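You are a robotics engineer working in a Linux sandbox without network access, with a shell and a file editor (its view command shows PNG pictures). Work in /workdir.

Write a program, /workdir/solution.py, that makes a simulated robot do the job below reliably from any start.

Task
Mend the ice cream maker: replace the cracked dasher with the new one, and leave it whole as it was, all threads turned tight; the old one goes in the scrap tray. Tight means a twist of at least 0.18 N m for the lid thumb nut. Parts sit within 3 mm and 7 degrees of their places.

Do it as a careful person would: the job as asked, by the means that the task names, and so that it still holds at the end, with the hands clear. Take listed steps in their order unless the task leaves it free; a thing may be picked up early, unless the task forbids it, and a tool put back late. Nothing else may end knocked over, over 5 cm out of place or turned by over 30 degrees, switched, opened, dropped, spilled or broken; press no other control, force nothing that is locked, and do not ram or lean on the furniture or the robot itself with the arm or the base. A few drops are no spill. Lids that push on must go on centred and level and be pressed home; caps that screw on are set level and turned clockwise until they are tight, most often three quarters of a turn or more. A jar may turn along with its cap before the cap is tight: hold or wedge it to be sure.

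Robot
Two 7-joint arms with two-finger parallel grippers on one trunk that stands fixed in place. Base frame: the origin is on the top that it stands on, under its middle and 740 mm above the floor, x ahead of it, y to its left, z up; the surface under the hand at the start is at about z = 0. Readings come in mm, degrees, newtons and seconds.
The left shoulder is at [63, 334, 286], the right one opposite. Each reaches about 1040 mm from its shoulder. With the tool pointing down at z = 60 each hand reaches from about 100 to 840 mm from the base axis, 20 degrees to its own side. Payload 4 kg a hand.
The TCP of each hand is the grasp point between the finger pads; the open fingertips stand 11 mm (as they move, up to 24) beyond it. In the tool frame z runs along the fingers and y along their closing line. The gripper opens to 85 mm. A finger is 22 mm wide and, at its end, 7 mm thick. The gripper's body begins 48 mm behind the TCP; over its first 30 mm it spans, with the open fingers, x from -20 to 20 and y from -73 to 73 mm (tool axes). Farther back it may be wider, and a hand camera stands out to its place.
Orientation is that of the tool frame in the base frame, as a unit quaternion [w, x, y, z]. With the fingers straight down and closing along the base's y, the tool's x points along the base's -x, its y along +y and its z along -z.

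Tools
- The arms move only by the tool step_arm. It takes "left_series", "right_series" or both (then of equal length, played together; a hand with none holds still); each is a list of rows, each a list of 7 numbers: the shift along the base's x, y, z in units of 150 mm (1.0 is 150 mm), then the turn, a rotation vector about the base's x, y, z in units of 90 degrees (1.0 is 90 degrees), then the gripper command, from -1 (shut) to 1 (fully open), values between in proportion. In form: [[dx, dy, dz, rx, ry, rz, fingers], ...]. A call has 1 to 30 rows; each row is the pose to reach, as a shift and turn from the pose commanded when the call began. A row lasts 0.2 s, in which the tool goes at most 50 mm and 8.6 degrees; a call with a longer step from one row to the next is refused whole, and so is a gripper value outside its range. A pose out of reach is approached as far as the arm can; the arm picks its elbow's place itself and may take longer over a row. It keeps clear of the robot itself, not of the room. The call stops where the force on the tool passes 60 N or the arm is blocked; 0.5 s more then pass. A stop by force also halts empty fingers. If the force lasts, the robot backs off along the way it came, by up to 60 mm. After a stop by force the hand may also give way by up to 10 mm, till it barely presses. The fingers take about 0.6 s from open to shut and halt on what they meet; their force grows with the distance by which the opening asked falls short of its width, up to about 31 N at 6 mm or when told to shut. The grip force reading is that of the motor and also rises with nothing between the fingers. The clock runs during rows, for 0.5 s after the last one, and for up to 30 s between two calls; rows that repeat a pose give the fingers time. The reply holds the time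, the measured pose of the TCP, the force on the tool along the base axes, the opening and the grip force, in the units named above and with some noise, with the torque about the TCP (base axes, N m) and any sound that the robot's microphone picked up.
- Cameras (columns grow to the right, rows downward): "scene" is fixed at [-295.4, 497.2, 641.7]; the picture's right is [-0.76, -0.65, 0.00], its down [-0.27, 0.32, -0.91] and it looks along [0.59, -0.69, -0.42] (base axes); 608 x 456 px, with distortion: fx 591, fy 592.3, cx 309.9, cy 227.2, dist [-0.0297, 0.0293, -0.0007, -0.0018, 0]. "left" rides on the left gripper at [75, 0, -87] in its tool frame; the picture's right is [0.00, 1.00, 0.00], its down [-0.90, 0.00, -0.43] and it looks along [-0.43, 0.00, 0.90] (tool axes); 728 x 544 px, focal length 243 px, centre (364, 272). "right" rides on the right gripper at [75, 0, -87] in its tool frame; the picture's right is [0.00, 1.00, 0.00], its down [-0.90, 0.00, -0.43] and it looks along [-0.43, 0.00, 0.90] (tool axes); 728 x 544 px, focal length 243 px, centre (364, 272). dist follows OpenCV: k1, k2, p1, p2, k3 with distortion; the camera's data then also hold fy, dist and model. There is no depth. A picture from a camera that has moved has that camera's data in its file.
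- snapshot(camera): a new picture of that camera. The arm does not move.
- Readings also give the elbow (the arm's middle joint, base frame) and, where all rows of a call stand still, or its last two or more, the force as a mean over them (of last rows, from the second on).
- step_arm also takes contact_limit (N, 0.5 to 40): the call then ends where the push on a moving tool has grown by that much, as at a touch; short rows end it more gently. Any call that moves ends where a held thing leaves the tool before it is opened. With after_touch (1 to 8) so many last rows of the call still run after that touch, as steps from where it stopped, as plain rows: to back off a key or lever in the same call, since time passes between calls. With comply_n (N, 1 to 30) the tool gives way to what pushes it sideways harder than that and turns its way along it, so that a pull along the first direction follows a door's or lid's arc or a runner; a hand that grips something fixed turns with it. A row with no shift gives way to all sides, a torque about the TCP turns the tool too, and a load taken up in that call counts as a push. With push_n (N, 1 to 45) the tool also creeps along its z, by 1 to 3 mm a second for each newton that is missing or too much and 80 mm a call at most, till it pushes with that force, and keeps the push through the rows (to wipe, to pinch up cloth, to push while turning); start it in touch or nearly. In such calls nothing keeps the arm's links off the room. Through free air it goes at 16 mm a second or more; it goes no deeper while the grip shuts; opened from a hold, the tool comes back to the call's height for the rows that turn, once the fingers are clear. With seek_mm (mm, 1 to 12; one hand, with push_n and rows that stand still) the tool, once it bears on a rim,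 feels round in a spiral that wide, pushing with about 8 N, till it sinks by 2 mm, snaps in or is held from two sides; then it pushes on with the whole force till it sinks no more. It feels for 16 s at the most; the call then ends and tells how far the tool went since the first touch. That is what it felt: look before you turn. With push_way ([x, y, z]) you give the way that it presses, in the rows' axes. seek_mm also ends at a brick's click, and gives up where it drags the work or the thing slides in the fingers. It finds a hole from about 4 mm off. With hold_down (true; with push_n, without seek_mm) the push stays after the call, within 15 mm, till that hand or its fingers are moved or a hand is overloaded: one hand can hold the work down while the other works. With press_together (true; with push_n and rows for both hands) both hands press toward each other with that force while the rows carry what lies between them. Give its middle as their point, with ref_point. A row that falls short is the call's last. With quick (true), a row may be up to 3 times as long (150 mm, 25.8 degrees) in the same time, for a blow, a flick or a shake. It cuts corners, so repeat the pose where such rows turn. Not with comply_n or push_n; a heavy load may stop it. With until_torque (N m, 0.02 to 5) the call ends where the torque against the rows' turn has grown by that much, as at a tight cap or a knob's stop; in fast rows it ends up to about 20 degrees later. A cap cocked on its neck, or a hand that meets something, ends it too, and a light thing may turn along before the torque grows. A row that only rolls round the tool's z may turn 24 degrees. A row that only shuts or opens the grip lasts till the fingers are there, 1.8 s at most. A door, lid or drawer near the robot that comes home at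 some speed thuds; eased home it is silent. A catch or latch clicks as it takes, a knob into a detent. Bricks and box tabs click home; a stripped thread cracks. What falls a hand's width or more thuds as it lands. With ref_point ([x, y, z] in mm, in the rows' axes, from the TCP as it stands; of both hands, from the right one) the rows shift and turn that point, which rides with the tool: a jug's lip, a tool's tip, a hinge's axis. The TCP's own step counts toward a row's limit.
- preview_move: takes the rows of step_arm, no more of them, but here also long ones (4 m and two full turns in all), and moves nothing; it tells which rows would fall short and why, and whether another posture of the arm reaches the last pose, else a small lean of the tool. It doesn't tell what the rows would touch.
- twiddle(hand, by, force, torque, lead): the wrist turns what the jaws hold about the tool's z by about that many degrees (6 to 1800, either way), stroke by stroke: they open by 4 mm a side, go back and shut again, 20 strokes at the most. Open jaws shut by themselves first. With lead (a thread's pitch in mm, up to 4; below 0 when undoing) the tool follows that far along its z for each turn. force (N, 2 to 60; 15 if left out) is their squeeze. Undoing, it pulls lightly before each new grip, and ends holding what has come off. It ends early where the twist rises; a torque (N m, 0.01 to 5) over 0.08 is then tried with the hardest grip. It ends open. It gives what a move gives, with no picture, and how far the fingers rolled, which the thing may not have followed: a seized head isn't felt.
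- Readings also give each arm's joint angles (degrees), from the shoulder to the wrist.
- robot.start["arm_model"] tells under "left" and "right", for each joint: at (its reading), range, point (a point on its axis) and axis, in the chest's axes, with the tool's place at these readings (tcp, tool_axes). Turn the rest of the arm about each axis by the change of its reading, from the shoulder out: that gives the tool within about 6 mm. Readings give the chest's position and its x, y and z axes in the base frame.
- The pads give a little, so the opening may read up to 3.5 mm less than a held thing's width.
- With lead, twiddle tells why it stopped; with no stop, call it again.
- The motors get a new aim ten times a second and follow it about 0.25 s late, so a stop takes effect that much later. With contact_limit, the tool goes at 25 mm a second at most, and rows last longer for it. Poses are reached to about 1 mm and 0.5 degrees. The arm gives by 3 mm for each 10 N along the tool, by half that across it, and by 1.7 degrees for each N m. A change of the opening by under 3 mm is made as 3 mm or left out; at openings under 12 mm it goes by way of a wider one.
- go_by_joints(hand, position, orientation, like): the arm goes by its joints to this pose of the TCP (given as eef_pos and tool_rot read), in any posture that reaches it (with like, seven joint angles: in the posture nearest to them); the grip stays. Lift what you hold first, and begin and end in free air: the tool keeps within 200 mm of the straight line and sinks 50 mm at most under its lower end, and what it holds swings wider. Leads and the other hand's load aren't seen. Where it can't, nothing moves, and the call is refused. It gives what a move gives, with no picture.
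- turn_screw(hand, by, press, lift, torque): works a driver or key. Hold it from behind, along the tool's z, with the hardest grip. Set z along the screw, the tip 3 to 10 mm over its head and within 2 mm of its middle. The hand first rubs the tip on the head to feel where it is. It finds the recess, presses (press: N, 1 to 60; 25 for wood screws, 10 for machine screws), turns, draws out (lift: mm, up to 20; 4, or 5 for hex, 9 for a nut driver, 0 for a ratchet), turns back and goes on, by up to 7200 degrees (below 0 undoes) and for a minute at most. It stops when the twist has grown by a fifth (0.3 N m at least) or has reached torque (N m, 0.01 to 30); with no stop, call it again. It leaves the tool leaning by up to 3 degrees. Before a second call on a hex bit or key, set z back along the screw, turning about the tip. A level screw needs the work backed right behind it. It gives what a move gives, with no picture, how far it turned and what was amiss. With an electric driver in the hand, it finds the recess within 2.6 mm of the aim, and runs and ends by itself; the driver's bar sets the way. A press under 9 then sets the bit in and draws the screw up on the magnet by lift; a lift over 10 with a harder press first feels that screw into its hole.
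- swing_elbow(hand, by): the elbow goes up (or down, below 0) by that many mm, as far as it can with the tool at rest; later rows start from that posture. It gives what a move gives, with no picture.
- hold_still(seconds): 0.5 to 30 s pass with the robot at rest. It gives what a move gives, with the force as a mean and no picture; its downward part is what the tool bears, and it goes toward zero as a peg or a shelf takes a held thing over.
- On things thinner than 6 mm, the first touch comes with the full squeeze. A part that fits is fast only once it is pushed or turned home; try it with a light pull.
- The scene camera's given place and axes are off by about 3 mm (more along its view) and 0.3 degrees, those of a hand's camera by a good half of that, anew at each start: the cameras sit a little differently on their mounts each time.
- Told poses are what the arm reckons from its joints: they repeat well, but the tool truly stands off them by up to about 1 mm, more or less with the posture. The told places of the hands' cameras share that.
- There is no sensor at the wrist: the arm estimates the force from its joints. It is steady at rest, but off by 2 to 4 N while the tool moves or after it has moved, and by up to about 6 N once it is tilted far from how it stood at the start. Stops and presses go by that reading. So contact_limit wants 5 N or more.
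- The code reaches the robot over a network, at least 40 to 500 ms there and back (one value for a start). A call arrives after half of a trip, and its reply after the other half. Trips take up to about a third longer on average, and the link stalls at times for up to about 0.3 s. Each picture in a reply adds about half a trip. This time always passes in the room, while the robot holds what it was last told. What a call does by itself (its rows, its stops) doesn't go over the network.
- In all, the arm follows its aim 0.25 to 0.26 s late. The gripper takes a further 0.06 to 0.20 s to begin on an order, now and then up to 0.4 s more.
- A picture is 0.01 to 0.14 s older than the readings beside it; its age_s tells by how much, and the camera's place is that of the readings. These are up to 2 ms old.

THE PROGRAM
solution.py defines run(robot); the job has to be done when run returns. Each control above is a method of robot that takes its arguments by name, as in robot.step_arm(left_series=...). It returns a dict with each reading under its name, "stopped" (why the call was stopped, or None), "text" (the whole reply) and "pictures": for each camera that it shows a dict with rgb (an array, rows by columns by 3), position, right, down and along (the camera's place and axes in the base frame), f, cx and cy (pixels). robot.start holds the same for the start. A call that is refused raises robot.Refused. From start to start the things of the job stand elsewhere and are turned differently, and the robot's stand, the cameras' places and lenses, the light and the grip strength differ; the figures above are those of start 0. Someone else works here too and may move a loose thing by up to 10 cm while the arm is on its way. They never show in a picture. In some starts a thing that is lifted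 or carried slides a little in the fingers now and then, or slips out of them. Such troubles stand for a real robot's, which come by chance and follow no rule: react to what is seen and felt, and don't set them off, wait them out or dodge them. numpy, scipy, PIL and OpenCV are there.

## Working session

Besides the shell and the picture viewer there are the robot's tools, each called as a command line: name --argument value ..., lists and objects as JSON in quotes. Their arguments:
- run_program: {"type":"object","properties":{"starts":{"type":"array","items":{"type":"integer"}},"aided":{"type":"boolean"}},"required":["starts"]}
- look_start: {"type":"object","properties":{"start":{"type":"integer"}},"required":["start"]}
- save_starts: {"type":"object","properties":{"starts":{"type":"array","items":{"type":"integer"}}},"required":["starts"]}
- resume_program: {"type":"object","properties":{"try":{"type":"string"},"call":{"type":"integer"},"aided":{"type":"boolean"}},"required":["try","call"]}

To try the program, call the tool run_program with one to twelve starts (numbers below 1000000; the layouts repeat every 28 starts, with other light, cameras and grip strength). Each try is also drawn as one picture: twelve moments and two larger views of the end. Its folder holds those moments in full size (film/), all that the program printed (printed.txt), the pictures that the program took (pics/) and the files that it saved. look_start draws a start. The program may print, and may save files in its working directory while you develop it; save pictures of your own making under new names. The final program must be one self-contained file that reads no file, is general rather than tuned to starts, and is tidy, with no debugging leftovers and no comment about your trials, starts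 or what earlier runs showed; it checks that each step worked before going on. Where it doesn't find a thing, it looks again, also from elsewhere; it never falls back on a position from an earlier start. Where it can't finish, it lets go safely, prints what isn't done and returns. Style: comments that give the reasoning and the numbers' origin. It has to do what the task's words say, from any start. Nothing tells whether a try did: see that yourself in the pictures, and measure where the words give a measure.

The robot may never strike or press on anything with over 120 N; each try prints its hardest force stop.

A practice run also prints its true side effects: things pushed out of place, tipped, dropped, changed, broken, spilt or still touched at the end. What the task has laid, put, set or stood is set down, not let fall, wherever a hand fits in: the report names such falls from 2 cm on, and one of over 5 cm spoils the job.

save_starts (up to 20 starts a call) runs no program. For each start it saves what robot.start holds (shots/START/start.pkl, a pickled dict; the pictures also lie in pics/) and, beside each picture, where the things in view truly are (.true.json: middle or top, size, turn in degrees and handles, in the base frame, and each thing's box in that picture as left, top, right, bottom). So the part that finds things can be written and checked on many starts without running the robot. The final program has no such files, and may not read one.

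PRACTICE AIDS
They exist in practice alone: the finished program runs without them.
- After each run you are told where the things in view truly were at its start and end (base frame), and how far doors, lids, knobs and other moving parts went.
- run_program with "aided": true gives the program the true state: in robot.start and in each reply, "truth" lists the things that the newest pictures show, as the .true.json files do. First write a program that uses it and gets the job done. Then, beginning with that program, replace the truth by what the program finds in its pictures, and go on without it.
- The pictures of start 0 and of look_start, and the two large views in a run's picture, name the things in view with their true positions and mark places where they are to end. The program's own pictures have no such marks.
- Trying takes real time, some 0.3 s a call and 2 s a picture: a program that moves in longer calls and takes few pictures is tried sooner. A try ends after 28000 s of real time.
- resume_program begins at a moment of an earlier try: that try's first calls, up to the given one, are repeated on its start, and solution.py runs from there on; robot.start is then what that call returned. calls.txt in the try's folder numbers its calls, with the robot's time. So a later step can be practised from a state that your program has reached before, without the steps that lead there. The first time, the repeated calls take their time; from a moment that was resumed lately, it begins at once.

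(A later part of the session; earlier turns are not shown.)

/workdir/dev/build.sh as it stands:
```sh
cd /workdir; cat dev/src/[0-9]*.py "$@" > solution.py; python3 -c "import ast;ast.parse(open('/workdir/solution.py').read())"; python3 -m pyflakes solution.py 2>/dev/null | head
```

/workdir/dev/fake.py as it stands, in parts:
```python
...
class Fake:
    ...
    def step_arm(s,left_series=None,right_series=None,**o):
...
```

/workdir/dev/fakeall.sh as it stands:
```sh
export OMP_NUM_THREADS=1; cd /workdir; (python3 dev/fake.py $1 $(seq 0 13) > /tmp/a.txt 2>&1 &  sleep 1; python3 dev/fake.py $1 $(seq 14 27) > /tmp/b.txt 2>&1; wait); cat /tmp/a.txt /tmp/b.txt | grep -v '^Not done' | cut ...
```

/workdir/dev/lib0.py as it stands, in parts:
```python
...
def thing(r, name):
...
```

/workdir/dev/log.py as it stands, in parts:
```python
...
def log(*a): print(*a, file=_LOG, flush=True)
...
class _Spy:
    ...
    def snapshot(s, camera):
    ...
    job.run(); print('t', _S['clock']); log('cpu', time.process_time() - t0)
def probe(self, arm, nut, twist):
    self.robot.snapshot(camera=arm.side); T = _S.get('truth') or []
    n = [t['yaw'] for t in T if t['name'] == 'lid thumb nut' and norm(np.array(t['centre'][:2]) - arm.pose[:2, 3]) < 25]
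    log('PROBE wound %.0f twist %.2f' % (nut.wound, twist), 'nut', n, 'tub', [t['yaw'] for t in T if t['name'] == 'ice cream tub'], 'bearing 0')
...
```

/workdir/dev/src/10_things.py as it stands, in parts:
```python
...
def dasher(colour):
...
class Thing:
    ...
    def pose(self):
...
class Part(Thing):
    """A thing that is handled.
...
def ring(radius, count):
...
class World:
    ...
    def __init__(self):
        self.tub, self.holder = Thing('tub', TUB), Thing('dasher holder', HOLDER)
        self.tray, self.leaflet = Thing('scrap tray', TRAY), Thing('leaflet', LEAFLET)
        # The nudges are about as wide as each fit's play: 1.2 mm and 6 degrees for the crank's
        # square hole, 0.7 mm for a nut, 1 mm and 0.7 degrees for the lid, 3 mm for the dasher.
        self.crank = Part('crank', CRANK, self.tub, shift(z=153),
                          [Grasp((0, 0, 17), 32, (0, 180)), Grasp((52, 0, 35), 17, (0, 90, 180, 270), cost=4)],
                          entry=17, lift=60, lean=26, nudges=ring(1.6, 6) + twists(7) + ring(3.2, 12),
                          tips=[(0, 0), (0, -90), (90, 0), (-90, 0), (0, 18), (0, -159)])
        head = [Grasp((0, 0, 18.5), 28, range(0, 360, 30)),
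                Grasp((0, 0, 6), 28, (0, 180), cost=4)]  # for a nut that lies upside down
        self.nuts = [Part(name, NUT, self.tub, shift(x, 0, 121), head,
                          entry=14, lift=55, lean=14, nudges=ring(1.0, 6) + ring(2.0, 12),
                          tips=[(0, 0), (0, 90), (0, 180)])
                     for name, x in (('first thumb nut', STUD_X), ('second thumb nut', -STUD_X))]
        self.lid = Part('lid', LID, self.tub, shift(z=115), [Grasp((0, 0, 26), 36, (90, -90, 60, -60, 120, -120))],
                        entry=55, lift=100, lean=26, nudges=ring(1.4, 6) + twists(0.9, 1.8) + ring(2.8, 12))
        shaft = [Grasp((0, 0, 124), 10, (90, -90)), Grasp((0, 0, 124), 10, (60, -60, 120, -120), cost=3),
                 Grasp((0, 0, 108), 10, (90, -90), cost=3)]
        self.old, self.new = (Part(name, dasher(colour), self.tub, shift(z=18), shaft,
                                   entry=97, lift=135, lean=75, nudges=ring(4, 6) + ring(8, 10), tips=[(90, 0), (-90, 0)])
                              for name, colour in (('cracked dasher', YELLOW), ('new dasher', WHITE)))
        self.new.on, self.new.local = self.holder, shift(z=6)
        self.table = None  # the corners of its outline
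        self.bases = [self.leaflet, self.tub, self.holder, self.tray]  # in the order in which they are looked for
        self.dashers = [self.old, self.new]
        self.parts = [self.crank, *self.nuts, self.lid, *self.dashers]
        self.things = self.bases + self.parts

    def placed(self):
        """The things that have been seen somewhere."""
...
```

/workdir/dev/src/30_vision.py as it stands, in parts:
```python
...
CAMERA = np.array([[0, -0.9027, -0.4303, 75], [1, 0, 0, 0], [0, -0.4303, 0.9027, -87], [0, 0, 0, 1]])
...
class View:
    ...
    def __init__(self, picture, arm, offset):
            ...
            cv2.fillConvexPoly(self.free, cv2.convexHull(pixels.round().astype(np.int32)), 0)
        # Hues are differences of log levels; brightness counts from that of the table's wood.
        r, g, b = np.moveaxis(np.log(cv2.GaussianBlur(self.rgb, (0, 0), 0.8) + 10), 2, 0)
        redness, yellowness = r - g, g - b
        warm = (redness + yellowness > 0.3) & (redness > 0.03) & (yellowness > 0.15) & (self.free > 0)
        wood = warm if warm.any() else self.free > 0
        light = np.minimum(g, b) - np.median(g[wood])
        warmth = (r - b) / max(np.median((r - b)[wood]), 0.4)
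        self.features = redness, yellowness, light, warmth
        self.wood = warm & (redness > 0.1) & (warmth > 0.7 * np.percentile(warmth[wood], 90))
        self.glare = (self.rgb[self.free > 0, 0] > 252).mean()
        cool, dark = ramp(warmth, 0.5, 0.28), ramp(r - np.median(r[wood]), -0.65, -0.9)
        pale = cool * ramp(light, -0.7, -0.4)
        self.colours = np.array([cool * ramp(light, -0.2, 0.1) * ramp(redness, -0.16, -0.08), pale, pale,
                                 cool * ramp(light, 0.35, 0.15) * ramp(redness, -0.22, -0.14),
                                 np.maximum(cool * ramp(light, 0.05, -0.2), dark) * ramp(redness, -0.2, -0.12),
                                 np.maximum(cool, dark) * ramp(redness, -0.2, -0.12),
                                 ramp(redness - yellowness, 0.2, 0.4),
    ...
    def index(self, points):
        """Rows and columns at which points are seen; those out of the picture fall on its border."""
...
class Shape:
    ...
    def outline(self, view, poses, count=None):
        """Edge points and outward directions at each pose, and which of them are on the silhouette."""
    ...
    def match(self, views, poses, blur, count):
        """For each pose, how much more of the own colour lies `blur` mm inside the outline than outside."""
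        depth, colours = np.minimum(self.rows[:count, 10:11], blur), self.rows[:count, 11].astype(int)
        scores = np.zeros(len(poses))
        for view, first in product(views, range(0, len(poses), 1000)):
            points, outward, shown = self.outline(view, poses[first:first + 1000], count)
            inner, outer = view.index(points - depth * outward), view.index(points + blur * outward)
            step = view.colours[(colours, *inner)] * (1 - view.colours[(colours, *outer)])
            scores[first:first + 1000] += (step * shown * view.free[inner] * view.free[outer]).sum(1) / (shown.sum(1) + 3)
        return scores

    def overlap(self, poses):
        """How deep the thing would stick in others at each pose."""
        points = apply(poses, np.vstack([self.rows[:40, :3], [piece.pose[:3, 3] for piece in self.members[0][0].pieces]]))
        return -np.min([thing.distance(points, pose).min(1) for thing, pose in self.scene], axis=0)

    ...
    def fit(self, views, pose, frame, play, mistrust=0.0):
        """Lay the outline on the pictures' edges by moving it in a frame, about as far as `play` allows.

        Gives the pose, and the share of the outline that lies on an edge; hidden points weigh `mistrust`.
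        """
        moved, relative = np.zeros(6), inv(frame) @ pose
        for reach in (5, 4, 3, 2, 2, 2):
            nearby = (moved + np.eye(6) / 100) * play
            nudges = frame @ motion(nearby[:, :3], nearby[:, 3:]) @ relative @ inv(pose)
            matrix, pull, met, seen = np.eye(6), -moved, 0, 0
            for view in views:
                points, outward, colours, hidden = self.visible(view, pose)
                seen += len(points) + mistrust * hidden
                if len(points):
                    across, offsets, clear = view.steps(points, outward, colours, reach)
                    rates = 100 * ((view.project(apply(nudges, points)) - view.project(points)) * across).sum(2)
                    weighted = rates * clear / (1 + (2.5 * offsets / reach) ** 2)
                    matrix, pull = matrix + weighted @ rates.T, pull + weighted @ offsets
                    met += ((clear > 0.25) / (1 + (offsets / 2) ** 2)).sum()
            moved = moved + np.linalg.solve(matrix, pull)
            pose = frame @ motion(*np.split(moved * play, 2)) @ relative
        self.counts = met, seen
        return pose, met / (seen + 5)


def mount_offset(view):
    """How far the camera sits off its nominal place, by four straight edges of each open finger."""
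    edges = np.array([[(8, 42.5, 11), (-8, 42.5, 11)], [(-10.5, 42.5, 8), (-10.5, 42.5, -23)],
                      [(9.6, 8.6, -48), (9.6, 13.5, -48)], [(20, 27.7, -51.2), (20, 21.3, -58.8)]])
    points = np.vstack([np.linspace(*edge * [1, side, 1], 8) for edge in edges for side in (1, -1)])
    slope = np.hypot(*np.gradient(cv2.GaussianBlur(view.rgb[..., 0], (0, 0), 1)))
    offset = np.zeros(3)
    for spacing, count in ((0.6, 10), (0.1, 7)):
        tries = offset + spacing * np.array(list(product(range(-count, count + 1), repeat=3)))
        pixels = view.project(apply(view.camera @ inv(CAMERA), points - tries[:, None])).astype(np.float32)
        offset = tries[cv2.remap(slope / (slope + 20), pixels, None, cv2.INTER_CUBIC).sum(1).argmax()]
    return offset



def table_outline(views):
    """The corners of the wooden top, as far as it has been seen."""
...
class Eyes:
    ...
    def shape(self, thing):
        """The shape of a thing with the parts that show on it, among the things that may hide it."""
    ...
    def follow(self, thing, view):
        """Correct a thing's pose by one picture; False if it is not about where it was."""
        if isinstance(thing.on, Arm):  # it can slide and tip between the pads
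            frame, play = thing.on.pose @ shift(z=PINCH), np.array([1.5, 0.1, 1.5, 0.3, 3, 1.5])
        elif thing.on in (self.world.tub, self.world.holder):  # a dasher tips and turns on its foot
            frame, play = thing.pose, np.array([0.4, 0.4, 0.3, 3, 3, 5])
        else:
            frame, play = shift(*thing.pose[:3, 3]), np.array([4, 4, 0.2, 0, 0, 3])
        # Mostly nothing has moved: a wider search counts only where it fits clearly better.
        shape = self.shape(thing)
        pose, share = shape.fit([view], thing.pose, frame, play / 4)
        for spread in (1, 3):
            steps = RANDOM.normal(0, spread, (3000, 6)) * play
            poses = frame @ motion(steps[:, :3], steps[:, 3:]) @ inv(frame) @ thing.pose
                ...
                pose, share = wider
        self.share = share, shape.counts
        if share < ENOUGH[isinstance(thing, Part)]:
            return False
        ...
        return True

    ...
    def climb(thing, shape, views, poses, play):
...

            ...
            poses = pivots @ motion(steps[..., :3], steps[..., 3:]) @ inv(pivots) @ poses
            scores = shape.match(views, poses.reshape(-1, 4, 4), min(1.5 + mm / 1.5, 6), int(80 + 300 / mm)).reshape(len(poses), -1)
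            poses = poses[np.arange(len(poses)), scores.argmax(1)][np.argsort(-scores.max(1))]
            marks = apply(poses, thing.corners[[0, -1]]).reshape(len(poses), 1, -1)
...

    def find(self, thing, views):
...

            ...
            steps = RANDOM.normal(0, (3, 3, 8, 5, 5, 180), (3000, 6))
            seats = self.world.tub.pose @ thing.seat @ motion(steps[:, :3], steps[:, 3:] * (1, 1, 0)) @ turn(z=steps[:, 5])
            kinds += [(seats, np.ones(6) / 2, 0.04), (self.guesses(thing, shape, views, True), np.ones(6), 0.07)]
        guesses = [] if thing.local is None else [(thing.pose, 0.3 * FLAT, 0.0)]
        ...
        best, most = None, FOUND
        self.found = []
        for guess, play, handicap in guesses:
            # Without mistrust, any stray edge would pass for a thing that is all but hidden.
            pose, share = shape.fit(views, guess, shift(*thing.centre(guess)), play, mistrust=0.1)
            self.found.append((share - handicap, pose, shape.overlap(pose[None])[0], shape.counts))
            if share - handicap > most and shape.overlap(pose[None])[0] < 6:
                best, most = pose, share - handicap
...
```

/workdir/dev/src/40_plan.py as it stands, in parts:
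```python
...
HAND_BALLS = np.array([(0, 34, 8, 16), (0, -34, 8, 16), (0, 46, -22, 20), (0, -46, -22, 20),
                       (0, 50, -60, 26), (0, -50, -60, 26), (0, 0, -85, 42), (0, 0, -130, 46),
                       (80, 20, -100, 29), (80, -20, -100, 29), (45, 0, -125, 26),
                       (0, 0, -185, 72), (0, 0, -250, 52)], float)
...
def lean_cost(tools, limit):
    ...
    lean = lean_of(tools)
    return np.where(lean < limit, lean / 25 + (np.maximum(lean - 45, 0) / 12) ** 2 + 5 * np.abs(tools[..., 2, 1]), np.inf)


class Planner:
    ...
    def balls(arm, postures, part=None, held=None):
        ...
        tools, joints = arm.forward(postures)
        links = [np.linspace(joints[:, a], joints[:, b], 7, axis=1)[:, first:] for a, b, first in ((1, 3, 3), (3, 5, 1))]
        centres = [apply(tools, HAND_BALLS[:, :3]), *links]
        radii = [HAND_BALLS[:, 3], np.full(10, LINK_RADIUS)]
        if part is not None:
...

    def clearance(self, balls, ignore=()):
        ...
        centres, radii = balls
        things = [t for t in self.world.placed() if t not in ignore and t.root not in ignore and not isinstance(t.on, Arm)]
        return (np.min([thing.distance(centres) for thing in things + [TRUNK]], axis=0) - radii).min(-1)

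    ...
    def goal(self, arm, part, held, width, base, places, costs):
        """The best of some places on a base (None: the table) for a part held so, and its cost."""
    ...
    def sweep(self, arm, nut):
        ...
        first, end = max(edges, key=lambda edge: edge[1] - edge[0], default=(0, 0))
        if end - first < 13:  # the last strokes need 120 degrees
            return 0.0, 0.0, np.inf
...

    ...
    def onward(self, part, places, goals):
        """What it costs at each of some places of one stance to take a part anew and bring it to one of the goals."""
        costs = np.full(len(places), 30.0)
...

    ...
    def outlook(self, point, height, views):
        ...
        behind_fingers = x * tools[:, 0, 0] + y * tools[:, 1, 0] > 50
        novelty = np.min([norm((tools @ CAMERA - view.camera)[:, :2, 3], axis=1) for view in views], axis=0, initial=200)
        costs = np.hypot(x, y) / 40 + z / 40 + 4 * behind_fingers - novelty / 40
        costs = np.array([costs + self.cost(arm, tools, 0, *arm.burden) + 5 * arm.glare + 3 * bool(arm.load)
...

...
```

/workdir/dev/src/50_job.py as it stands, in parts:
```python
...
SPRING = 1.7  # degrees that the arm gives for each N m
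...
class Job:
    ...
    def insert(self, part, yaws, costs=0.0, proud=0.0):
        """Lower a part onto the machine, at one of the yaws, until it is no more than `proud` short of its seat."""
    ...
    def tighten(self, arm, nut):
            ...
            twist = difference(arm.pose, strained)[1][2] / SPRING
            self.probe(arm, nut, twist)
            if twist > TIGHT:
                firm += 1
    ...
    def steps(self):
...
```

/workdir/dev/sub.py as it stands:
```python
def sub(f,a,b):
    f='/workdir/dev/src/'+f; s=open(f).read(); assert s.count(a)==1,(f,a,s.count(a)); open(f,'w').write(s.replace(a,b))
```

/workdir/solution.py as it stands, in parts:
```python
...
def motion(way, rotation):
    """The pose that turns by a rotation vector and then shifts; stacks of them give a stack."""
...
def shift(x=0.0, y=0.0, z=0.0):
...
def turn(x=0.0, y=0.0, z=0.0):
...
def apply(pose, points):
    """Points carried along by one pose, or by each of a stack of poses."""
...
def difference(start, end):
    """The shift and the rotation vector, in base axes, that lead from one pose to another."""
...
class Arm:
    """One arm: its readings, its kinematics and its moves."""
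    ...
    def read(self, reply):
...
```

```bash
cd /workdir/dev; export OMP_NUM_THREADS=1; cp -r src src_v4; cat > /tmp/e.py <<'E'
import sys; sys.path.insert(0,'/workdir/dev')
from sub import sub
sub('50_job.py', "            self.probe(arm, nut, twist)\n", "")
sub('30_vision.py', "        self.features = redness, yellowness, light, warmth\n", "")
sub('30_vision.py', "        self.counts = met, seen\n", "")
sub('30_vision.py', "        self.share = share, shape.counts\n", "")
sub('30_vision.py', "        self.found = []\n", "")
sub('30_vision.py', "            self.found.append((share - handicap, pose, shape.overlap(pose[None])[0], shape.counts))\n", "")
sub('30_vision.py', "    return offset\n\n\n\ndef", "    return offset\n\n\ndef")
sub('30_vision.py', """            points, outward, shown = self.outline(view, poses[first:first + 1000], count)
""", """            batch = slice(first, first + 1000)
            points, outward, shown = self.outline(view, poses[batch], count)
""")
sub('30_vision.py', "scores[first:first + 1000] +=", "scores[batch] +=")
sub('30_vision.py', """        points = apply(poses, np.vstack([self.rows[:40, :3], [piece.pose[:3, 3] for piece in self.members[0][0].pieces]]))
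""", """        middles = [piece.pose[:3, 3] for piece in self.members[0][0].pieces]
        points = apply(poses, np.vstack([self.rows[:40, :3], middles]))
""")
sub('30_vision.py', """            scores = shape.match(views, poses.reshape(-1, 4, 4), min(1.5 + mm / 1.5, 6), int(80 + 300 / mm)).reshape(len(poses), -1)
""", """            blur, count = min(1.5 + mm / 1.5, 6), int(80 + 300 / mm)
            scores = shape.match(views, poses.reshape(-1, 4, 4), blur, count).reshape(len(poses), -1)
""")
sub('30_vision.py', """            seats = self.world.tub.pose @ thing.seat @ motion(steps[:, :3], steps[:, 3:] * (1, 1, 0)) @ turn(z=steps[:, 5])
""", """            offsets = motion(steps[:, :3], steps[:, 3:] * (1, 1, 0)) @ turn(z=steps[:, 5])
            seats = self.world.tub.pose @ thing.seat @ offsets
""")
sub('10_things.py', """        self.old, self.new = (Part(name, dasher(colour), self.tub, shift(z=18), shaft,
                                   entry=97, lift=135, lean=75, nudges=ring(4, 6) + ring(8, 10), tips=[(90, 0), (-90, 0)])
""", """        self.old, self.new = (Part(name, dasher(colour), self.tub, shift(z=18), shaft, entry=97, lift=135, lean=75,
                                   nudges=ring(4, 6) + ring(8, 10), tips=[(90, 0), (-90, 0)])
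""")
sub('40_plan.py', """    return np.where(lean < limit, lean / 25 + (np.maximum(lean - 45, 0) / 12) ** 2 + 5 * np.abs(tools[..., 2, 1]), np.inf)
""", """    cost = lean / 25 + (np.maximum(lean - 45, 0) / 12) ** 2 + 5 * np.abs(tools[..., 2, 1])
    return np.where(lean < limit, cost, np.inf)
""")
sub('40_plan.py', """        links = [np.linspace(joints[:, a], joints[:, b], 7, axis=1)[:, first:] for a, b, first in ((1, 3, 3), (3, 5, 1))]
        centres = [apply(tools, HAND_BALLS[:, :3]), *links]
""", """        upper_arm, forearm = (np.linspace(joints[:, k], joints[:, k + 2], 7, axis=1) for k in (1, 3))
        centres = [apply(tools, HAND_BALLS[:, :3]), upper_arm[:, 3:], forearm[:, 1:]]
""")
sub('40_plan.py', """        things = [t for t in self.world.placed() if t not in ignore and t.root not in ignore and not isinstance(t.on, Arm)]
""", """        things = [thing for thing in self.world.placed()
                  if thing not in ignore and thing.root not in ignore and not isinstance(thing.on, Arm)]
""")
sub('40_plan.py', """        novelty = np.min([norm((tools @ CAMERA - view.camera)[:, :2, 3], axis=1) for view in views], axis=0, initial=200)
""", """        distances = [norm((tools @ CAMERA - view.camera)[:, :2, 3], axis=1) for view in views]
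        novelty = np.min(distances, axis=0, initial=200)
""")
sub('40_plan.py', "  # the last strokes need 120 degrees", "  # strokes under 120 degrees leave no margin at their ends")
s=open('log.py').read(); i=s.index('def probe(')
s=s[:i]+'''_jaws = Arm.jaws
def jaws(self, opening):
    f = sys._getframe(1); P = self.pose; _jaws(self, opening)
    if f.f_code.co_name == 'tighten': log('TWIST wound %.0f twist %.2f' % (f.f_locals['nut'].wound, difference(self.pose, P)[1][2] / SPRING))
Arm.jaws = jaws
'''
open('log.py','w').write(s)
E
python3 /tmp/e.py && cd /workdir && bash dev/build.sh && awk 'length>120{print FILENAME": "FNR": "length}' solution.py; python3 -m pycodestyle --max-line-length=120 solution.py 2>&1 | head; time bash dev/fakeall.sh
```

```text
solution.py: 897: 121
python3.13: No module named pycodestyle
0 sim 493 cpu 7 R0 R0 R0 R0 R40 R10 R0 R0 R0 R0 [320, 320, 320, 320] []
1 sim 505 cpu 8 L0 L0 L0 R0 L40 R0 R0 L0 L0 L0 [320, 320, 320, 320] []
2 sim 504 cpu 8 R0 L0 R0 L0 R50 R10 L0 L0 R0 R0 [320, 320, 320, 320] []
3 sim 504 cpu 8 R0 R0 L0 R0 R50 R10 R0 R0 L0 R0 [320, 320, 320, 320] []
4 sim 503 cpu 8 L0 L0 L0 R0 R50 R0 R0 L10 L0 L0 [320, 320, 320, 320] []
5 sim 491 cpu 8 R0 R0 R0 R0 R50 R0 R0 R0 R0 R0 [320, 320, 320, 320] []
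6 sim 531 cpu 7 R0 L0 R0 R0 R50 R10 R0 L0 R0 R0 [210, 320, 210, 320] []
7 sim 492 cpu 6 L0 L0 L0 L0 R40 L0 L0 L0 L0 L0 [320, 320, 320, 320] []
8 sim 502 cpu 7 R0 R0 L0 R0 L40 R0 R0 R0 L0 R0 [320, 320, 320, 320] []
9 sim 505 cpu 7 R0 R0 L0 L0 L40 R10 L0 R0 L0 R0 [320, 320, 320, 320] []
10 sim 484 cpu 7 R0 R0 R0 R10 L40 R0 R10 R0 R0 R0 [320, 320, 320, 320] []
11 sim 494 cpu 6 R0 R0 R0 R0 R40 R10 R0 R0 R0 R0 [320, 320, 320, 320] []
12 sim 525 cpu 7 R0 L0 R0 R0 L60 R0 R0 L10 R0 R0 [210, 320, 210, 320] []
13 sim 501 cpu 7 R0 L0 R0 R0 R50 R10 R0 L0 R0 R0 [320, 320, 320, 320] []
14 sim 496 cpu 7 R0 R0 R0 R0 R40 R0 R0 R0 R0 R0 [320, 320, 320, 320] []
15 sim 530 cpu 7 R0 L0 L0 R0 R60 R0 R0 L0 L0 R0 [180, 320, 180, 320] []
16 sim 497 cpu 7 R0 R0 R0 R0 L40 R10 R0 R0 R0 R0 [320, 320, 320, 320] []
17 sim 490 cpu 7 R0 R0 R0 R0 R60 R0 R0 R0 R0 R0 [320, 320, 320, 320] []
18 sim 525 cpu 8 R0 L0 R0 R0 R50 R0 R0 L0 R0 R0 [220, 320, 220, 320] []
19 sim 491 cpu 7 R0 R0 R0 R0 R40 R0 R0 R0 R0 R0 [320, 320, 320, 320] []
20 sim 490 cpu 6 L0 L0 L0 L0 L50 L0 L0 L0 L0 L0 [320, 320, 320, 320] []
21 sim 488 cpu 6 L0 L0 L0 L0 L50 L0 L0 L0 L0 L0 [320, 320, 320, 320] []
22 sim 565 cpu 9 R0 L0 R0 R0 R40 R10 R0 L0 R0 R0 [160, 320, 160, 320] []
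23 sim 503 cpu 7 R0 L0 L0 L0 R50 R0 L0 L0 L0 R0 [320, 320, 320, 320] []
24 sim 531 cpu 8 R0 L0 L0 L0 R50 R0 L0 L10 L0 R0 [170, 320, 170, 320] []
25 sim 526 cpu 9 R0 R0 L0 L0 R50 R10 L0 R0 L0 R0 [320, 320, 320, 320] []
26 sim 499 cpu 7 R0 R0 R0 R0 R40 R20 R0 R0 R0 R0 [320, 320, 320, 320] []
27 sim 485 cpu 6 R0 R0 R0 R0 R40 R0 R0 R0 R0 R0 [320, 320, 320, 320] []
real	1m53.150s
user	3m40.864s
sys	0m0.938s
```

```bash
cd /workdir; sed -n 897p solution.py; cd dev; python3 - <<'E'
from sub import sub
sub('40_plan.py','"""What it costs at each of some places of one stance to take a part anew and bring it to one of the goals."""','"""What it costs, at each of some places of one stance, to take a part anew and bring it to a goal."""')
E
cd ..; bash dev/build.sh dev/log.py
```

```text
        poses = np.array([shift(*arm.shoulder[:2]) @ turn(z=arm.sign * outward) @ shift(out, 0, 400) @ turn(z=180) @ DOWN
```

run_program --starts '[83]' --aided true

```text
start 83: the program ran to its end; ended at 811 s after 396 calls; force stops 0; side effects: none; picture: runs/038_start83/film.png
truly, at the start (base frame, mm): ice cream tub middle [317.0, -217.0, 68.0], turned -37.0 degrees; new dasher middle [243.0, -457.0, 82.0], turned -113.0 degrees; ice cream lid middle [317.0, -217.0, 134.0], turned -37.0 degrees; ice cream crank middle [335.0, -231.0, 176.0], turned -37.0 degrees; lid thumb nut middle [247.0, -164.0, 132.0], turned -37.0 degrees; lid thumb nut middle [387.0, -270.0, 132.0], turned -37.0 degrees; cracked dasher middle [317.0, -217.0, 94.0], turned -37.0 degrees; scrap top [458.0, 149.0, 4.0], turned -73.0 degrees; ice cream leaflet middle [590.0, -226.0, 133.0], turned -98.0 degrees; scrap tray middle [458.0, 149.0, 15.0], turned -73.0 degrees; dasher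 holder middle [243.0, -457.0, 11.0], turned -113.0 degrees
truly, at the end (base frame, mm): ice cream tub middle [316.0, -226.0, 68.0], turned -64.0 degrees; new dasher middle [316.0, -227.0, 94.0], turned -64.0 degrees; ice cream lid middle [317.0, -227.0, 134.0], turned -64.0 degrees; ice cream crank middle [327.0, -248.0, 176.0], turned -64.0 degrees; lid thumb nut middle [277.0, -147.0, 131.0], turned -91.0 degrees; lid thumb nut middle [355.0, -305.0, 131.0], turned -165.0 degrees; cracked dasher middle [458.0, 148.0, 9.0], turned 17.0 degrees; scrap top [458.0, 149.0, 4.0], turned -73.0 degrees; ice cream leaflet middle [590.0, -226.0, 133.0], turned -98.0 degrees; dasher holder middle [243.0, -457.0, 11.0], turned -113.0 degrees; scrap tray middle [458.0, 149.0, 15.0], turned -73.0 degrees
Trying to take off the first thumb nut: the right arm was stopped: stopped in row 2 (right hand): the held thing left the tool; the commanded pose is now the measured one.
Trying to take off the first thumb nut: the tub has moved.
Trying to lay the cracked dasher in the scrap tray: the cracked dasher has moved.
t 810.9
```

```bash
cd /workdir; bash dev/brief.sh 038; grep -n "take off the first" -A75 runs/038_start83/log.txt | cut -c1-215
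```

```text
## 038_start83 ['cpu 63.333883952']
    001 find dasher holder 0.62 [ 242.9 -459.7    0. ]
    001 find dasher holder 0.62 [ 242.8 -459.6    0. ]
    take off the first thumb nut call 22  the right arm was stopped: stopped in row 2 (right hand): the held thing left the tool; the commanded pose is now the measured one
    006 follow tub True 0.92 moved [-0.6 -9.3  0.7] [  0.    0.  -25.8] true-est [-0.   0.8 -0.2] yaw -63/-63.3 tilt 0/0.0
    take off the first thumb nut call 22  the tub has moved
    lay the cracked dasher in the scrap tray call 130  the cracked dasher has moved
    screw the second thumb nut tight call 279 nudges 1
    rolled [] set()
37:==== take off the first thumb nut call 22
38- 23  80.3 r travel<go<approach [340.  -59.8 167.6] [  -0.1    0.1 -135.2] f [-0.9 -0.3 -1.2] tz -0.17 gap 56.3 q [ 41  21  -3 109   1  50   0]
39- 24  82.7 r swing<travel<go [ 386.4 -271.1  204.6] [  0.1   0.  172.3] f [ 0.7 -0.7  0.1] tz -0.29 gap 56.3 q [ 10  11   0 116   0  54 -18]
40- 25  84.2 r jaws<jaws<approach [ 386.5 -271.1  204.6] [  0.2   0.  172.4] f [ 1.4  0.5 -1. ] tz -0.26 gap 85.1 q [ 10  11   0 116   0  54 -18]
41- 26 LOOK look005.png right look<inspect<approach
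42-      follow tub True 0.86 moved [0.  0.1 0. ] [0.  0.  0.1] true-est [0.4 0.4 0.5] yaw -37/-37.5 tilt 0/0.0
43-      follow first thumb nut True 0.86 moved [ 0.  0. -0.] [-0.  0. -0.] true-est [0.5 1.  1. ] yaw -37/-37.5 tilt 0/0.1
44- 27  86.7 r move<approach<pick [ 386.6 -270.9  194.4] [  0.2   0.  172.4] f [-0.6 -0.9 -1. ] tz -0.11 gap 52.4 q [ 10  12   0 116   0  52 -18]
45- 28  89.5 r feel<approach<pick [ 386.9 -270.6  149.1] [  0.1   0.  172.4] f [-0.2 -0.8 -0.8] tz -0.09 gap 52.4 q [ 10  16   0 121   0  43 -18]
46- 29  91.0 r jaws<jaws<wind [ 386.7 -270.5  149. ] [  0.2   0.  172.4] f [ 0.  -0.6 -0.3] tz -0.1 gap 40.5 q [ 10  16   0 121   0  43 -18]
47- 30  94.0 r roll<wind<unscrew [ 386.  -270.9  149.3] [ 0.1 -0.1 30.2] f [-0.7 -0.6 -2.3] tz -0.14 gap 40.5 q [  39   18   36  122  -15   44 -143]
48- 31  95.4 r jaws<jaws<grip [ 386.2 -270.9  149.4] [-0.  -0.1 30.4] f [-1.8 -0.5 -0.5] tz -0.12 gap 27.5 q [  39   18   36  122  -15   44 -143]
49- 32  96.7 r roll<wind<unscrew [ 386.1 -271.1  149.8] [ 0.   0.  53.2] f [ 0.6  0.7 -0.8] tz -0.1 gap 0.0 q [  34   17   30  122  -12   44 -123] stopped in row 2 (right hand): the held thing left the tool; the com
50-!!!! TROUBLE the right arm was stopped: stopped in row 2 (right hand): the held thing left the tool; the commanded pose is now the measured one
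51- 33  98.2 r jaws<jaws<back_off [ 386.2 -271.1  149.7] [ 0.   0.  53.2] f [-0.1  1.  -1. ] tz -0.12 gap 24.0 q [  34   17   30  122  -12   44 -123]
52- 34 103.9 r feel<back_off<attempt [ 386.7 -271.4  270.3] [-0.1 -0.1 53.2] f [-0.7 -1.7 -2.2] tz 0.06 gap 24.0 q [  39    6   32  108   -3   67 -132]
53- 35 111.2 r swing<travel<go [ 386.6 -271.1  205. ] [ -0.    0.1 172.7] f [-0.1 -2.4  0.3] tz 0.0 gap 24.0 q [ 10  11   0 116   0  54 -17]
54- 36 112.9 r jaws<jaws<approach [ 386.6 -271.1  204.9] [ -0.    0.1 172.5] f [-0.1 -2.5  0.4] tz 0.0 gap 85.1 q [ 10  11   0 116   0  54 -18]
55- 37 LOOK look006.png right look<inspect<approach
56-      follow tub True 0.92 moved [-0.6 -9.3  0.7] [  0.    0.  -25.8] true-est [-0.   0.8 -0.2] yaw -63/-63.3 tilt 0/0.0
57-!!!! TROUBLE the tub has moved
58- 38 117.4 r feel<back_off<attempt [ 386.2 -271.   269.8] [ -0.    0.1 172.5] f [-1.8 -0.7 -2.7] tz 0.01 gap 85.1 q [ 10   6   0 108   0  66 -18]
59- 39 119.9 r swing<travel<go [ 355.4 -305.3  205.2] [  0.1   0.  146.9] f [ 0.4 -0.2  0. ] tz -0.04 gap 85.1 q [  8   6   4 121   0  53 -37]
60- 40 LOOK look007.png right look<inspect<approach
61-      follow tub True 0.87 moved [-0.3  0.3 -0. ] [ 0.  0. -0.] true-est [ 0.3  0.4 -0.2] yaw -63/-63.3 tilt 0/0.0
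62-      follow first thumb nut True 0.86 moved [-0.  0.  0.] [-0.3 -0.1 -0. ] true-est [ 0.8 -0.   0.3] yaw -117/-63.3 tilt 0/0.3
63- 41 122.0 r move<approach<pick [ 354.8 -305.   195. ] [  0.1  -0.1 146.9] f [ 1.6 -0.4  1.5] tz -0.01 gap 52.4 q [  8   7   4 122  -1  51 -37]
64- 42 124.7 r feel<approach<pick [ 355.6 -305.4  149.8] [  0.1  -0.1 146.9] f [ 2.  -0.3  0.8] tz 0.01 gap 52.4 q [  5  12   0 126   0  41 -38]
65- 43 126.1 r jaws<jaws<wind [ 355.6 -305.4  149.9] [  0.1  -0.1 146.9] f [ 2.  -0.2  0.6] tz 0.03 gap 40.5 q [  5  12   0 126   0  41 -38]
66- 44 128.6 r roll<wind<unscrew [ 355.2 -305.5  150.3] [ 0.3  0.  39.4] f [-0.3 -0.4 -1.8] tz -0.06 gap 40.5 q [  22   12   21  127   -7   42 -137]
67- 45 130.2 r jaws<jaws<grip [ 355.3 -305.   150.6] [ 0.3  0.  39.5] f [-1.   0.7  0.8] tz -0.11 gap 27.5 q [  22   12   21  127   -7   42 -137]
68- 46 136.0 r roll<wind<unscrew [ 355.  -304.3  151.3] [  0.2   0.1 -29.8] f [1.5 2.5 0.1] tz 0.13 gap 27.5 q [-37  20 -52 125  22  44 121]
69- 47 137.8 r jaws<jaws<wind [ 355.  -304.3  151.2] [  0.3  -0.1 -29.5] f [ 0.5 -0.4 -0.5] tz 0.15 gap 40.5 q [-38  20 -52 125  22  44 121]
70- 48 143.2 r roll<wind<unscrew [ 355.7 -305.   150.8] [ 0.1  0.1 39.4] f [ 0.3 -1.5 -0.3] tz 0.02 gap 40.5 q [  41   15   44  128  -15   43 -127]
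71- 49 144.5 r jaws<jaws<grip [ 355.4 -304.8  151.1] [ 0.1  0.1 39.5] f [0.9 0.  0.3] tz 0.03 gap 27.3 q [  41   15   44  128  -15   43 -127]
72- 50 150.3 r roll<wind<unscrew [ 355.4 -304.5  151.9] [  0.2   0.2 -30.3] f [ 2.1 -0.2 -1. ] tz -0.19 gap 27.3 q [-34  18 -47 125  19  44 124]
73- 51 151.8 r jaws<jaws<wind [ 355.4 -304.5  151.9] [  0.2   0.2 -30.4] f [ 2. -1. -1.] tz -0.23 gap 40.0 q [-34  18 -47 125  19  44 124]
74- 52 157.3 r roll<wind<unscrew [ 354.9 -304.9  152.2] [ 0.2 -0.1 39.5] f [-0.3 -1.5 -1.1] tz -0.16 gap 40.0 q [  40   14   44  128  -15   43 -128]
75- 53 158.6 r jaws<jaws<grip [ 355.2 -305.3  152.3] [ 0.2 -0.1 39.7] f [ 0.  -2.2 -1. ] tz -0.12 gap 27.5 q [  40   14   44  128  -14   43 -128]
76- 54 164.4 r roll<wind<unscrew [ 355.3 -304.9  153. ] [  0.1  -0.1 -30.4] f [ 0.4 -0.7  1.1] tz -0.1 gap 27.5 q [-35  19 -49 125  20  44 122]
77- 55 165.8 r jaws<jaws<wind [ 355.3 -304.8  152.9] [  0.1  -0.1 -30.4] f [ 0.1 -0.9  1.2] tz -0.11 gap 40.5 q [-35  18 -49 125  20  44 122]
78- 56 171.2 r roll<wind<unscrew [ 355.7 -305.   152.5] [-0.3 -0.  39.6] f [-1.5  0.4 -0.6] tz 0.02 gap 40.5 q [  43   14   46  128  -15   43 -127]
79- 57 172.9 r jaws<jaws<grip [ 355.6 -304.9  152.6] [-0.3 -0.  39.8] f [-1.6  0.4 -0.1] tz 0.01 gap 27.5 q [  43   14   46  128  -15   43 -127]
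80- 58 178.7 r roll<wind<unscrew [ 355.3 -305.2  153.4] [  0.2   0.1 -30.2] f [-0.1  1.9 -1.1] tz -0.17 gap 27.5 q [-36  18 -49 125  20  44 123]
81- 59 180.1 r jaws<jaws<wind [ 355.3 -305.1  153.4] [  0.2   0.1 -30.2] f [-0.1  1.9 -1.1] tz -0.15 gap 40.5 q [-36  18 -49 125  20  44 123]
82- 60 182.2 r roll<wind<unscrew [ 355.4 -305.1  153.1] [  -0.3    0.  -120.7] f [-1.5 -1.6 -0.4] tz -0.06 gap 40.5 q [-18  14 -26 126   9  42  45]
83- 61 183.8 r jaws<jaws<grip [ 355.5 -305.3  153.2] [  -0.2   -0.  -120.4] f [-1.5 -1.6 -0.2] tz -0.05 gap 27.5 q [-18  14 -27 126   9  42  45]
84- 62 185.7 r roll<wind<unscrew [ 355.5 -305.   153.3] [  0.2  -0.  -80.3] f [ 0.8  0.  -1. ] tz -0.08 gap 27.5 q [-25  15 -35 126  13  43  81]
85- 63 187.0 r holds<unscrew<pick [ 355.5 -305.   153.3] [  0.1   0.1 -80.3] f [ 0.7 -0.1 -1. ] tz -0.08 gap 27.5 q [-25  15 -35 126  13  43  81]
86- 64 188.5 r holds<unscrew<pick [ 355.2 -304.8  156.5] [  0.1   0.1 -80.3] f [ 0.6 -0.4 -2.6] tz -0.11 gap 27.5 q [-25  15 -36 125  12  43  81]
87- 65 189.5 r holds<unscrew<pick [ 355.4 -304.9  153.6] [  0.1   0.1 -80.3] f [ 0.4 -0.4 -1. ] tz -0.14 gap 27.5 q [-25  15 -35 125  13  43  81]
88- 66 190.9 r feel<pick<lay_aside [ 354.9 -305.   168. ] [  0.1   0.1 -80.3] f [ 0.3 -1.4 -1. ] tz -0.11 gap 27.5 q [-26  13 -36 124  11  46  83]
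89- 67 192.1 r pick<lay_aside<take_off [ 354.5 -305.   208.4] [  0.1   0.1 -80.3] f [-1.  -0.3  0. ] tz -0.13 gap 27.5 q [-29   8 -37 120   6  54  88]
90- 68 193.5 r travel<go<bring [ 354.8 -305.4  289. ] [  0.1  -0.1 -80.3] f [-0.4 -0.4 -1.1] tz 0.15 gap 27.5 q [-31   1 -36 109   1  70  94]
91- 69 199.1 r swing<travel<go [ 430.2 -119.7   87.8] [   0.1   -0.1 -149.9] f [-0.3 -1.  -0.8] tz -0.06 gap 27.5 q [ 30  33   0 108   0  40   1]
92- 70 LOOK look008.png right look<bring<set_down
93-      follow first thumb nut True 0.77 moved [ 0.3  0.2 -0.2] [ 0.1 -0.3  0. ] true-est [-0.4 -0.4  0.9] yaw -66/0.1 tilt 0/0.2
94- 71 200.6 r move<set_down<lay_aside [ 429.3 -120.5   68.6] [   0.2   -0.3 -149.9] f [ 0.2 -2.3 -0.9] tz -0.3 gap 27.5 q [ 30  35   0 109   0  37   1]
95- 72 202.8 r feel<set_down<lay_aside [ 429.8 -120.2   36.7] [   0.2   -0.3 -150. ] f [ 0.2 -2.5  0.3] tz -0.2 gap 27.5 q [ 30  39   0 110   0  32   0]
96- 73 204.9 r feel<set_down<lay_aside [ 429.9 -120.1   29. ] [   0.2   -0.3 -150. ] f [ 0.3 -1.4 -0.1] tz -0.23 gap 27.5 q [ 30  40   0 110   0  31   0] TOUCH
97- 74 206.5 r jaws<jaws<release [ 429.9 -120.1   28.9] [   0.2   -0.3 -150. ] f [ 0.3 -1.2 -0.8] tz -0.23 gap 52.4 q [ 30  40   0 110   0  31   0]
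98- 75 208.0 r release<set_down<lay_aside [ 429.7 -120.1   89.4] [   0.1   -0.1 -149.9] f [-1.5 -0.8 -0.5] tz -0.23 gap 52.4 q [ 29  32   0 108   0  40   0]
99- 76 LOOK look009.png right look<inspect<set_down
100-      follow first thumb nut True 0.88 moved [ 0.2 -0.3 -0. ] [ 0.  0. -0.] true-est [-0.2  0.3  1. ] yaw -66/-0.0 tilt 0/0.0
101-==== take off the second thumb nut call 76
102- 77 210.3 r travel<go<approach [ 429.8 -120.2  129.3] [   0.1   -0.1 -150. ] f [ 0.  -0.5 -1.5] tz -0.07 gap 52.4 q [ 29  28   0 106   0  46   0]
103- 78 213.6 r swing<travel<go [ 275.9 -148.1  205.2] [  0.2   0.3 -93.5] f [ 0.1 -0.4  0.1] tz -0.25 gap 52.4 q [ 37   4  -3 123   0  52  46]
104- 79 215.1 r jaws<jaws<approach [ 276.1 -148.1  205. ] [  0.2   0.2 -93.1] f [ 1.6 -1.  -0.6] tz -0.22 gap 85.1 q [ 37   4  -3 123   0  52  47]
105- 80 LOOK look010.png right look<inspect<approach
106-      follow tub True 0.87 moved [ 0.4 -0.  -0. ] [ 0.   0.  -0.1] true-est [-0.   0.5 -0.2] yaw -63/-63.4 tilt 0/0.0
107-      follow second thumb nut True 0.80 moved [-0. -0.  0.] [ 0.  -0.3 -0. ] true-est [-0.5 -0.2  0.3] yaw -63/-63.4 tilt 0/0.3
108- 81 217.6 r move<approach<pick [ 276.7 -147.7  195.2] [ -0.    0.2 -93.6] f [-0.3 -0.7 -0.6] tz -0.15 gap 52.4 q [ 37   6  -3 124   0  50  46]
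109- 82 220.3 r feel<approach<pick [ 276.3 -148.1  149.6] [  0.    0.  -93.6] f [-0.2 -0.5  1. ] tz -0.03 gap 52.4 q [ 37  11  -3 129   1  40  46]
110- 83 221.7 r jaws<jaws<wind [ 276.4 -148.   149.8] [ -0.    0.2 -93.6] f [-0.3 -0.5  1. ] tz -0.06 gap 40.5 q [ 37  11  -3 129   1  40  46]
111- 84 225.7 r roll<wind<unscrew [ 276.5 -147.9  150.5] [-0.2  0.1 60.5] f [ 0.8 -0.1 -0.9] tz 0.1 gap 40.5 q [  95   19   68  130  -24   45 -129]
112- 85 227.2 r jaws<jaws<grip [ 276.2 -147.7  150.6] [-0.1  0.1 60.7] f [-0.2  1.5 -1.8] tz 0.22 gap 27.9 q [  94   19   68  130  -24   45 -129]
```

```bash
cd /workdir; sed -n 28,36p runs/038_start83/calls.txt | cut -c1-260; grep TWIST runs/038_start83/log.txt | awk '{printf "%s:%s ", $3, $5}'; cat > solution.py <<'E'
import numpy as np, cv2
def show(robot, r, tag):
    s = robot.snapshot(camera='right'); t = s.get('truth'); t = t['things'] if isinstance(t, dict) else t
    print(tag, r['clock'], r['right_eef_pos'], r['right_finger_gap'], r['right_wrist_force'], r['right_torque'], r['stopped'], [(x['name'][-3:], x['centre'][:2], x['yaw']) for x in t if x['name'] in ('ice cream tub',) or (x['name']=='lid thumb nut' and x['centre'][0]>320)])
    return s
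def run(robot):
    s = show(robot, dict(robot.start, stopped=None), 'start')
    cv2.imwrite('a.png', np.ascontiguousarray(s['pictures']['right']['rgb'][..., ::-1]))
    for k in range(8):
        r = robot.step_arm(right_series=[[0,0,0,0,0,6/90,-1]])
        show(robot, r, k)
E
```

```text
28 89.5 s step_arm
29 91.0 s step_arm
30 94.0 s step_arm
31 95.4 s step_arm
32 96.7 s step_arm
33 98.2 s step_arm
34 103.9 s step_arm
35 111.2 s go_by_joints
36 112.9 s step_arm
1060:-0.07 1067:0.00 1074:-0.09 1081:0.00 1088:0.00 1095:0.34 1102:0.34 1109:0.39 1116:0.33 1123:0.36 1130:0.30 1137:0.00 1144:0.30 1151:0.39 1060:-0.06 1067:0.00 1074:0.30 1081:0.00 1088:0.30 1095:0.04 1102:0.34 1109:0.19 1116:0.05 1123:-0.00 1130:0.34 1137:0.67 1144:0.34 1151:0.00 1158:0.30 1165:0.36 
```

resume_program --try "038_start83" --call 31 --aided true

```text
start 83: the program ran to its end; ended at 106 s after 17 calls; force stops 0; side effects: ic nut1 is still touched; picture: runs/039_start83/film.png
truly, at the start (base frame, mm): ice cream tub middle [317.0, -217.0, 68.0], turned -37.0 degrees; new dasher middle [243.0, -457.0, 82.0], turned -113.0 degrees; ice cream lid middle [317.0, -217.0, 134.0], turned -37.0 degrees; ice cream crank middle [335.0, -231.0, 176.0], turned -37.0 degrees; lid thumb nut middle [247.0, -164.0, 132.0], turned -37.0 degrees; lid thumb nut middle [387.0, -270.0, 132.0], turned -37.0 degrees; cracked dasher middle [317.0, -217.0, 94.0], turned -37.0 degrees; scrap top [458.0, 149.0, 4.0], turned -73.0 degrees; ice cream leaflet middle [590.0, -226.0, 133.0], turned -98.0 degrees; scrap tray middle [458.0, 149.0, 15.0], turned -73.0 degrees; dasher holder middle [243.0, -457.0, 11.0], turned -113.0 degrees
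truly, at the end (base frame, mm): ice cream tub middle [317.0, -217.0, 68.0], turned -37.0 degrees; new dasher middle [243.0, -457.0, 82.0], turned -113.0 degrees; ice cream lid middle [317.0, -217.0, 134.0], turned -37.0 degrees; ice cream crank middle [356.0, -43.0, 23.0], turned 45.0 degrees; lid thumb nut middle [247.0, -164.0, 132.0], turned -37.0 degrees; lid thumb nut middle [387.0, -270.0, 132.0], turned 10.0 degrees; cracked dasher middle [317.0, -217.0, 94.0], turned -37.0 degrees; scrap top [458.0, 149.0, 4.0], turned -73.0 degrees; ice cream leaflet middle [590.0, -226.0, 133.0], turned -98.0 degrees; dasher holder middle [243.0, -457.0, 11.0], turned -113.0 degrees; scrap tray middle [458.0, 149.0, 15.0], turned -73.0 degrees
start 95.4 [386.3, -270.8, 149.4] 27.5 [-1.8, -0.5, -0.5] [0.31, -0.23, -0.12] None [('tub', [317.0, -217.0], -37.0), ('nut', [387.0, -270.0], -37.0)]
0 96.7 [386.4, -270.9, 149.4] 27.5 [0.3, -0.5, -1.2] [0.23, 0.02, -0.25] None [('tub', [317.0, -217.0], -37.0), ('nut', [387.0, -270.0], -32.0)]
1 98.0 [386.4, -270.9, 149.4] 27.5 [1.3, -0.7, -1.0] [0.09, 0.09, 0.0] None [('tub', [317.0, -217.0], -37.0), ('nut', [387.0, -270.0], -26.0)]
2 99.2 [386.4, -270.9, 149.4] 27.5 [-0.3, 0.4, -1.2] [-0.18, -0.05, 0.0] None [('tub', [317.0, -217.0], -37.0), ('nut', [387.0, -270.0], -20.0)]
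3 100.5 [386.5, -271.0, 149.4] 27.5 [1.3, -0.5, -1.1] [0.05, 0.25, -0.01] None [('tub', [317.0, -217.0], -37.0), ('nut', [387.0, -270.0], -14.0)]
4 101.8 [386.5, -271.0, 149.4] 27.5 [-1.0, -1.5, -1.2] [0.09, -0.2, -0.11] None [('tub', [317.0, -217.0], -37.0), ('nut', [387.0, -270.0], -8.0)]
5 103.1 [386.6, -271.0, 149.4] 27.5 [-0.3, -0.9, -1.3] [-0.06, -0.27, -0.05] None [('tub', [317.0, -217.0], -37.0), ('nut', [387.0, -270.0], -2.0)]
6 104.4 [386.6, -271.0, 149.4] 27.5 [-0.2, -0.5, 0.0] [-0.04, -0.23, 0.08] None [('tub', [317.0, -217.0], -37.0), ('nut', [387.0, -270.0], 4.0)]
7 105.7 [386.7, -271.0, 149.4] 27.5 [0.1, -0.3, -0.8] [-0.01, -0.28, 0.1] None [('tub', [317.0, -217.0], -37.0), ('nut', [387.0, -270.0], 10.0)]
```

```bash
cd /workdir; cat > solution.py <<'E'
import numpy as np, cv2
def show(robot, r, tag):
    s = robot.snapshot(camera='right'); t = s.get('truth'); t = t['things'] if isinstance(t, dict) else t
    print(tag, r['clock'], r['right_eef_pos'], r['right_finger_gap'], r['right_wrist_force'], r['right_torque'], r['stopped'], [(x['name'][-3:], x['centre'], x['yaw'], x['tilt']) for x in t if x['name'] in ('ice cream tub',) or (x['name']=='lid thumb nut' and x['centre'][0]>320)])
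    return s
def run(robot):
    print(robot.start.get('text', '')[:1500])
    s = show(robot, dict(robot.start, stopped=None), 'start')
    cv2.imwrite('a.png', np.ascontiguousarray(s['pictures']['right']['rgb'][..., ::-1]))
    s = show(robot, dict(robot.start, stopped=None), 'start')
E
```

```text
(no output)
```

resume_program --try "038_start83" --call 32 --aided true

```text
start 83: the program ran to its end; ended at 98 s after 2 calls; force stops 0; side effects: none; picture: runs/040_start83/film.png
truly, at the start (base frame, mm): ice cream tub middle [317.0, -217.0, 68.0], turned -37.0 degrees; new dasher middle [243.0, -457.0, 82.0], turned -113.0 degrees; ice cream lid middle [317.0, -217.0, 134.0], turned -37.0 degrees; ice cream crank middle [335.0, -231.0, 176.0], turned -37.0 degrees; lid thumb nut middle [247.0, -164.0, 132.0], turned -37.0 degrees; lid thumb nut middle [387.0, -270.0, 132.0], turned -37.0 degrees; cracked dasher middle [317.0, -217.0, 94.0], turned -37.0 degrees; scrap top [458.0, 149.0, 4.0], turned -73.0 degrees; ice cream leaflet middle [590.0, -226.0, 133.0], turned -98.0 degrees; scrap tray middle [458.0, 149.0, 15.0], turned -73.0 degrees; dasher holder middle [243.0, -457.0, 11.0], turned -113.0 degrees
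truly, at the end (base frame, mm): ice cream tub middle [316.0, -226.0, 68.0], turned -63.0 degrees; new dasher middle [243.0, -457.0, 82.0], turned -113.0 degrees; ice cream lid middle [316.0, -226.0, 134.0], turned -63.0 degrees; ice cream crank middle [356.0, -43.0, 23.0], turned 45.0 degrees; lid thumb nut middle [276.0, -148.0, 132.0], turned -63.0 degrees; lid thumb nut middle [356.0, -305.0, 132.0], turned -117.0 degrees; cracked dasher middle [316.0, -227.0, 94.0], turned -49.0 degrees; scrap top [458.0, 149.0, 4.0], turned -73.0 degrees; ice cream leaflet middle [590.0, -226.0, 133.0], turned -98.0 degrees; dasher holder middle [243.0, -457.0, 11.0], turned -113.0 degrees; scrap tray middle [458.0, 149.0, 15.0], turned -73.0 degrees
clock: 96.7
left_eef_pos: [250.1, 329.3, 400.3]
left_tool_rot: [0.001, 1.0, -0.002, -0.001]
left_wrist_force: [0.8, 0.2, -0.4]
left_torque: [0.05, 0.1, -0.12]
left_finger_gap: 85.1
left_grasp_force: 0.0
left_joint angles: [0.2, -17.0, 0.4, 103.1, 0.0, 94.0, 0.4]
left_elbow: [-63.1, 336.0, 687.8]
right_eef_pos: [386.4, -270.9, 150.0]
right_tool_rot: [0.0, -0.448, 0.894, 0.0]
right_wrist_force: [0.6, 0.7, -0.8]
right_torque: [-0.16, 0.04, -0.1]
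right_finger_gap: 0.0
right_grasp_force: 25.4
right_joint angles: [34.4, 17.3, 30.4, 121.7, -12.5, 43.9, -122.9]
right_elbow: [169.0, -263.1, 687.0]
right joints allow a turn about the tool's z of: [120.0, -360.0]
chest position: [0.1, -0.1, 285.6]
chest axes: [[1.0, 0.0, 0.0], [0.0, 1.0, 0.0], [0.0, 0.0, 1.0]]
stopped in row 2 (right hand): the held thing left the tool; the commanded pose is now the measured one
start 96.7 [386.4, -270.9, 150.0] 0.0 [0.6, 0.7, -0.8] [-0.16, 0.04, -0.1] None [('tub', [316.0, -226.0, 68.0], -63.0, 0), ('nut', [356.0, -305.0, 132.0], -117.0, 0)]
start 96.7 [386.4, -270.9, 150.0] 0.0 [0.6, 0.7, -0.8] [-0.16, 0.04, -0.1] None [('tub', [316.0, -226.0, 68.0], -63.0, 0), ('nut', [356.0, -305.0, 132.0], -117.0, 0)]
```

```bash
cd /workdir; cat > solution.py <<'E'
import numpy as np, cv2
def show(robot, r, tag):
    s = robot.snapshot(camera='right'); t = s.get('truth'); t = t['things'] if isinstance(t, dict) else t
    print(tag, r['clock'], r['right_eef_pos'], r['right_finger_gap'], r['right_wrist_force'], r['right_torque'], r['stopped'], [(x['name'][-3:], x['centre'], x['yaw'], x['tilt']) for x in t if x['name'] in ('ice cream tub',) or (x['name']=='lid thumb nut' and x['centre'][0]>320)])
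    return s
def run(robot):
    r = robot.step_arm(right_series=[[0,0,0.035*k/150,0,0,12.4*k/90,-1] for k in range(1,24)])
    show(robot, r, 0)
E
```

```text
(no output)
```

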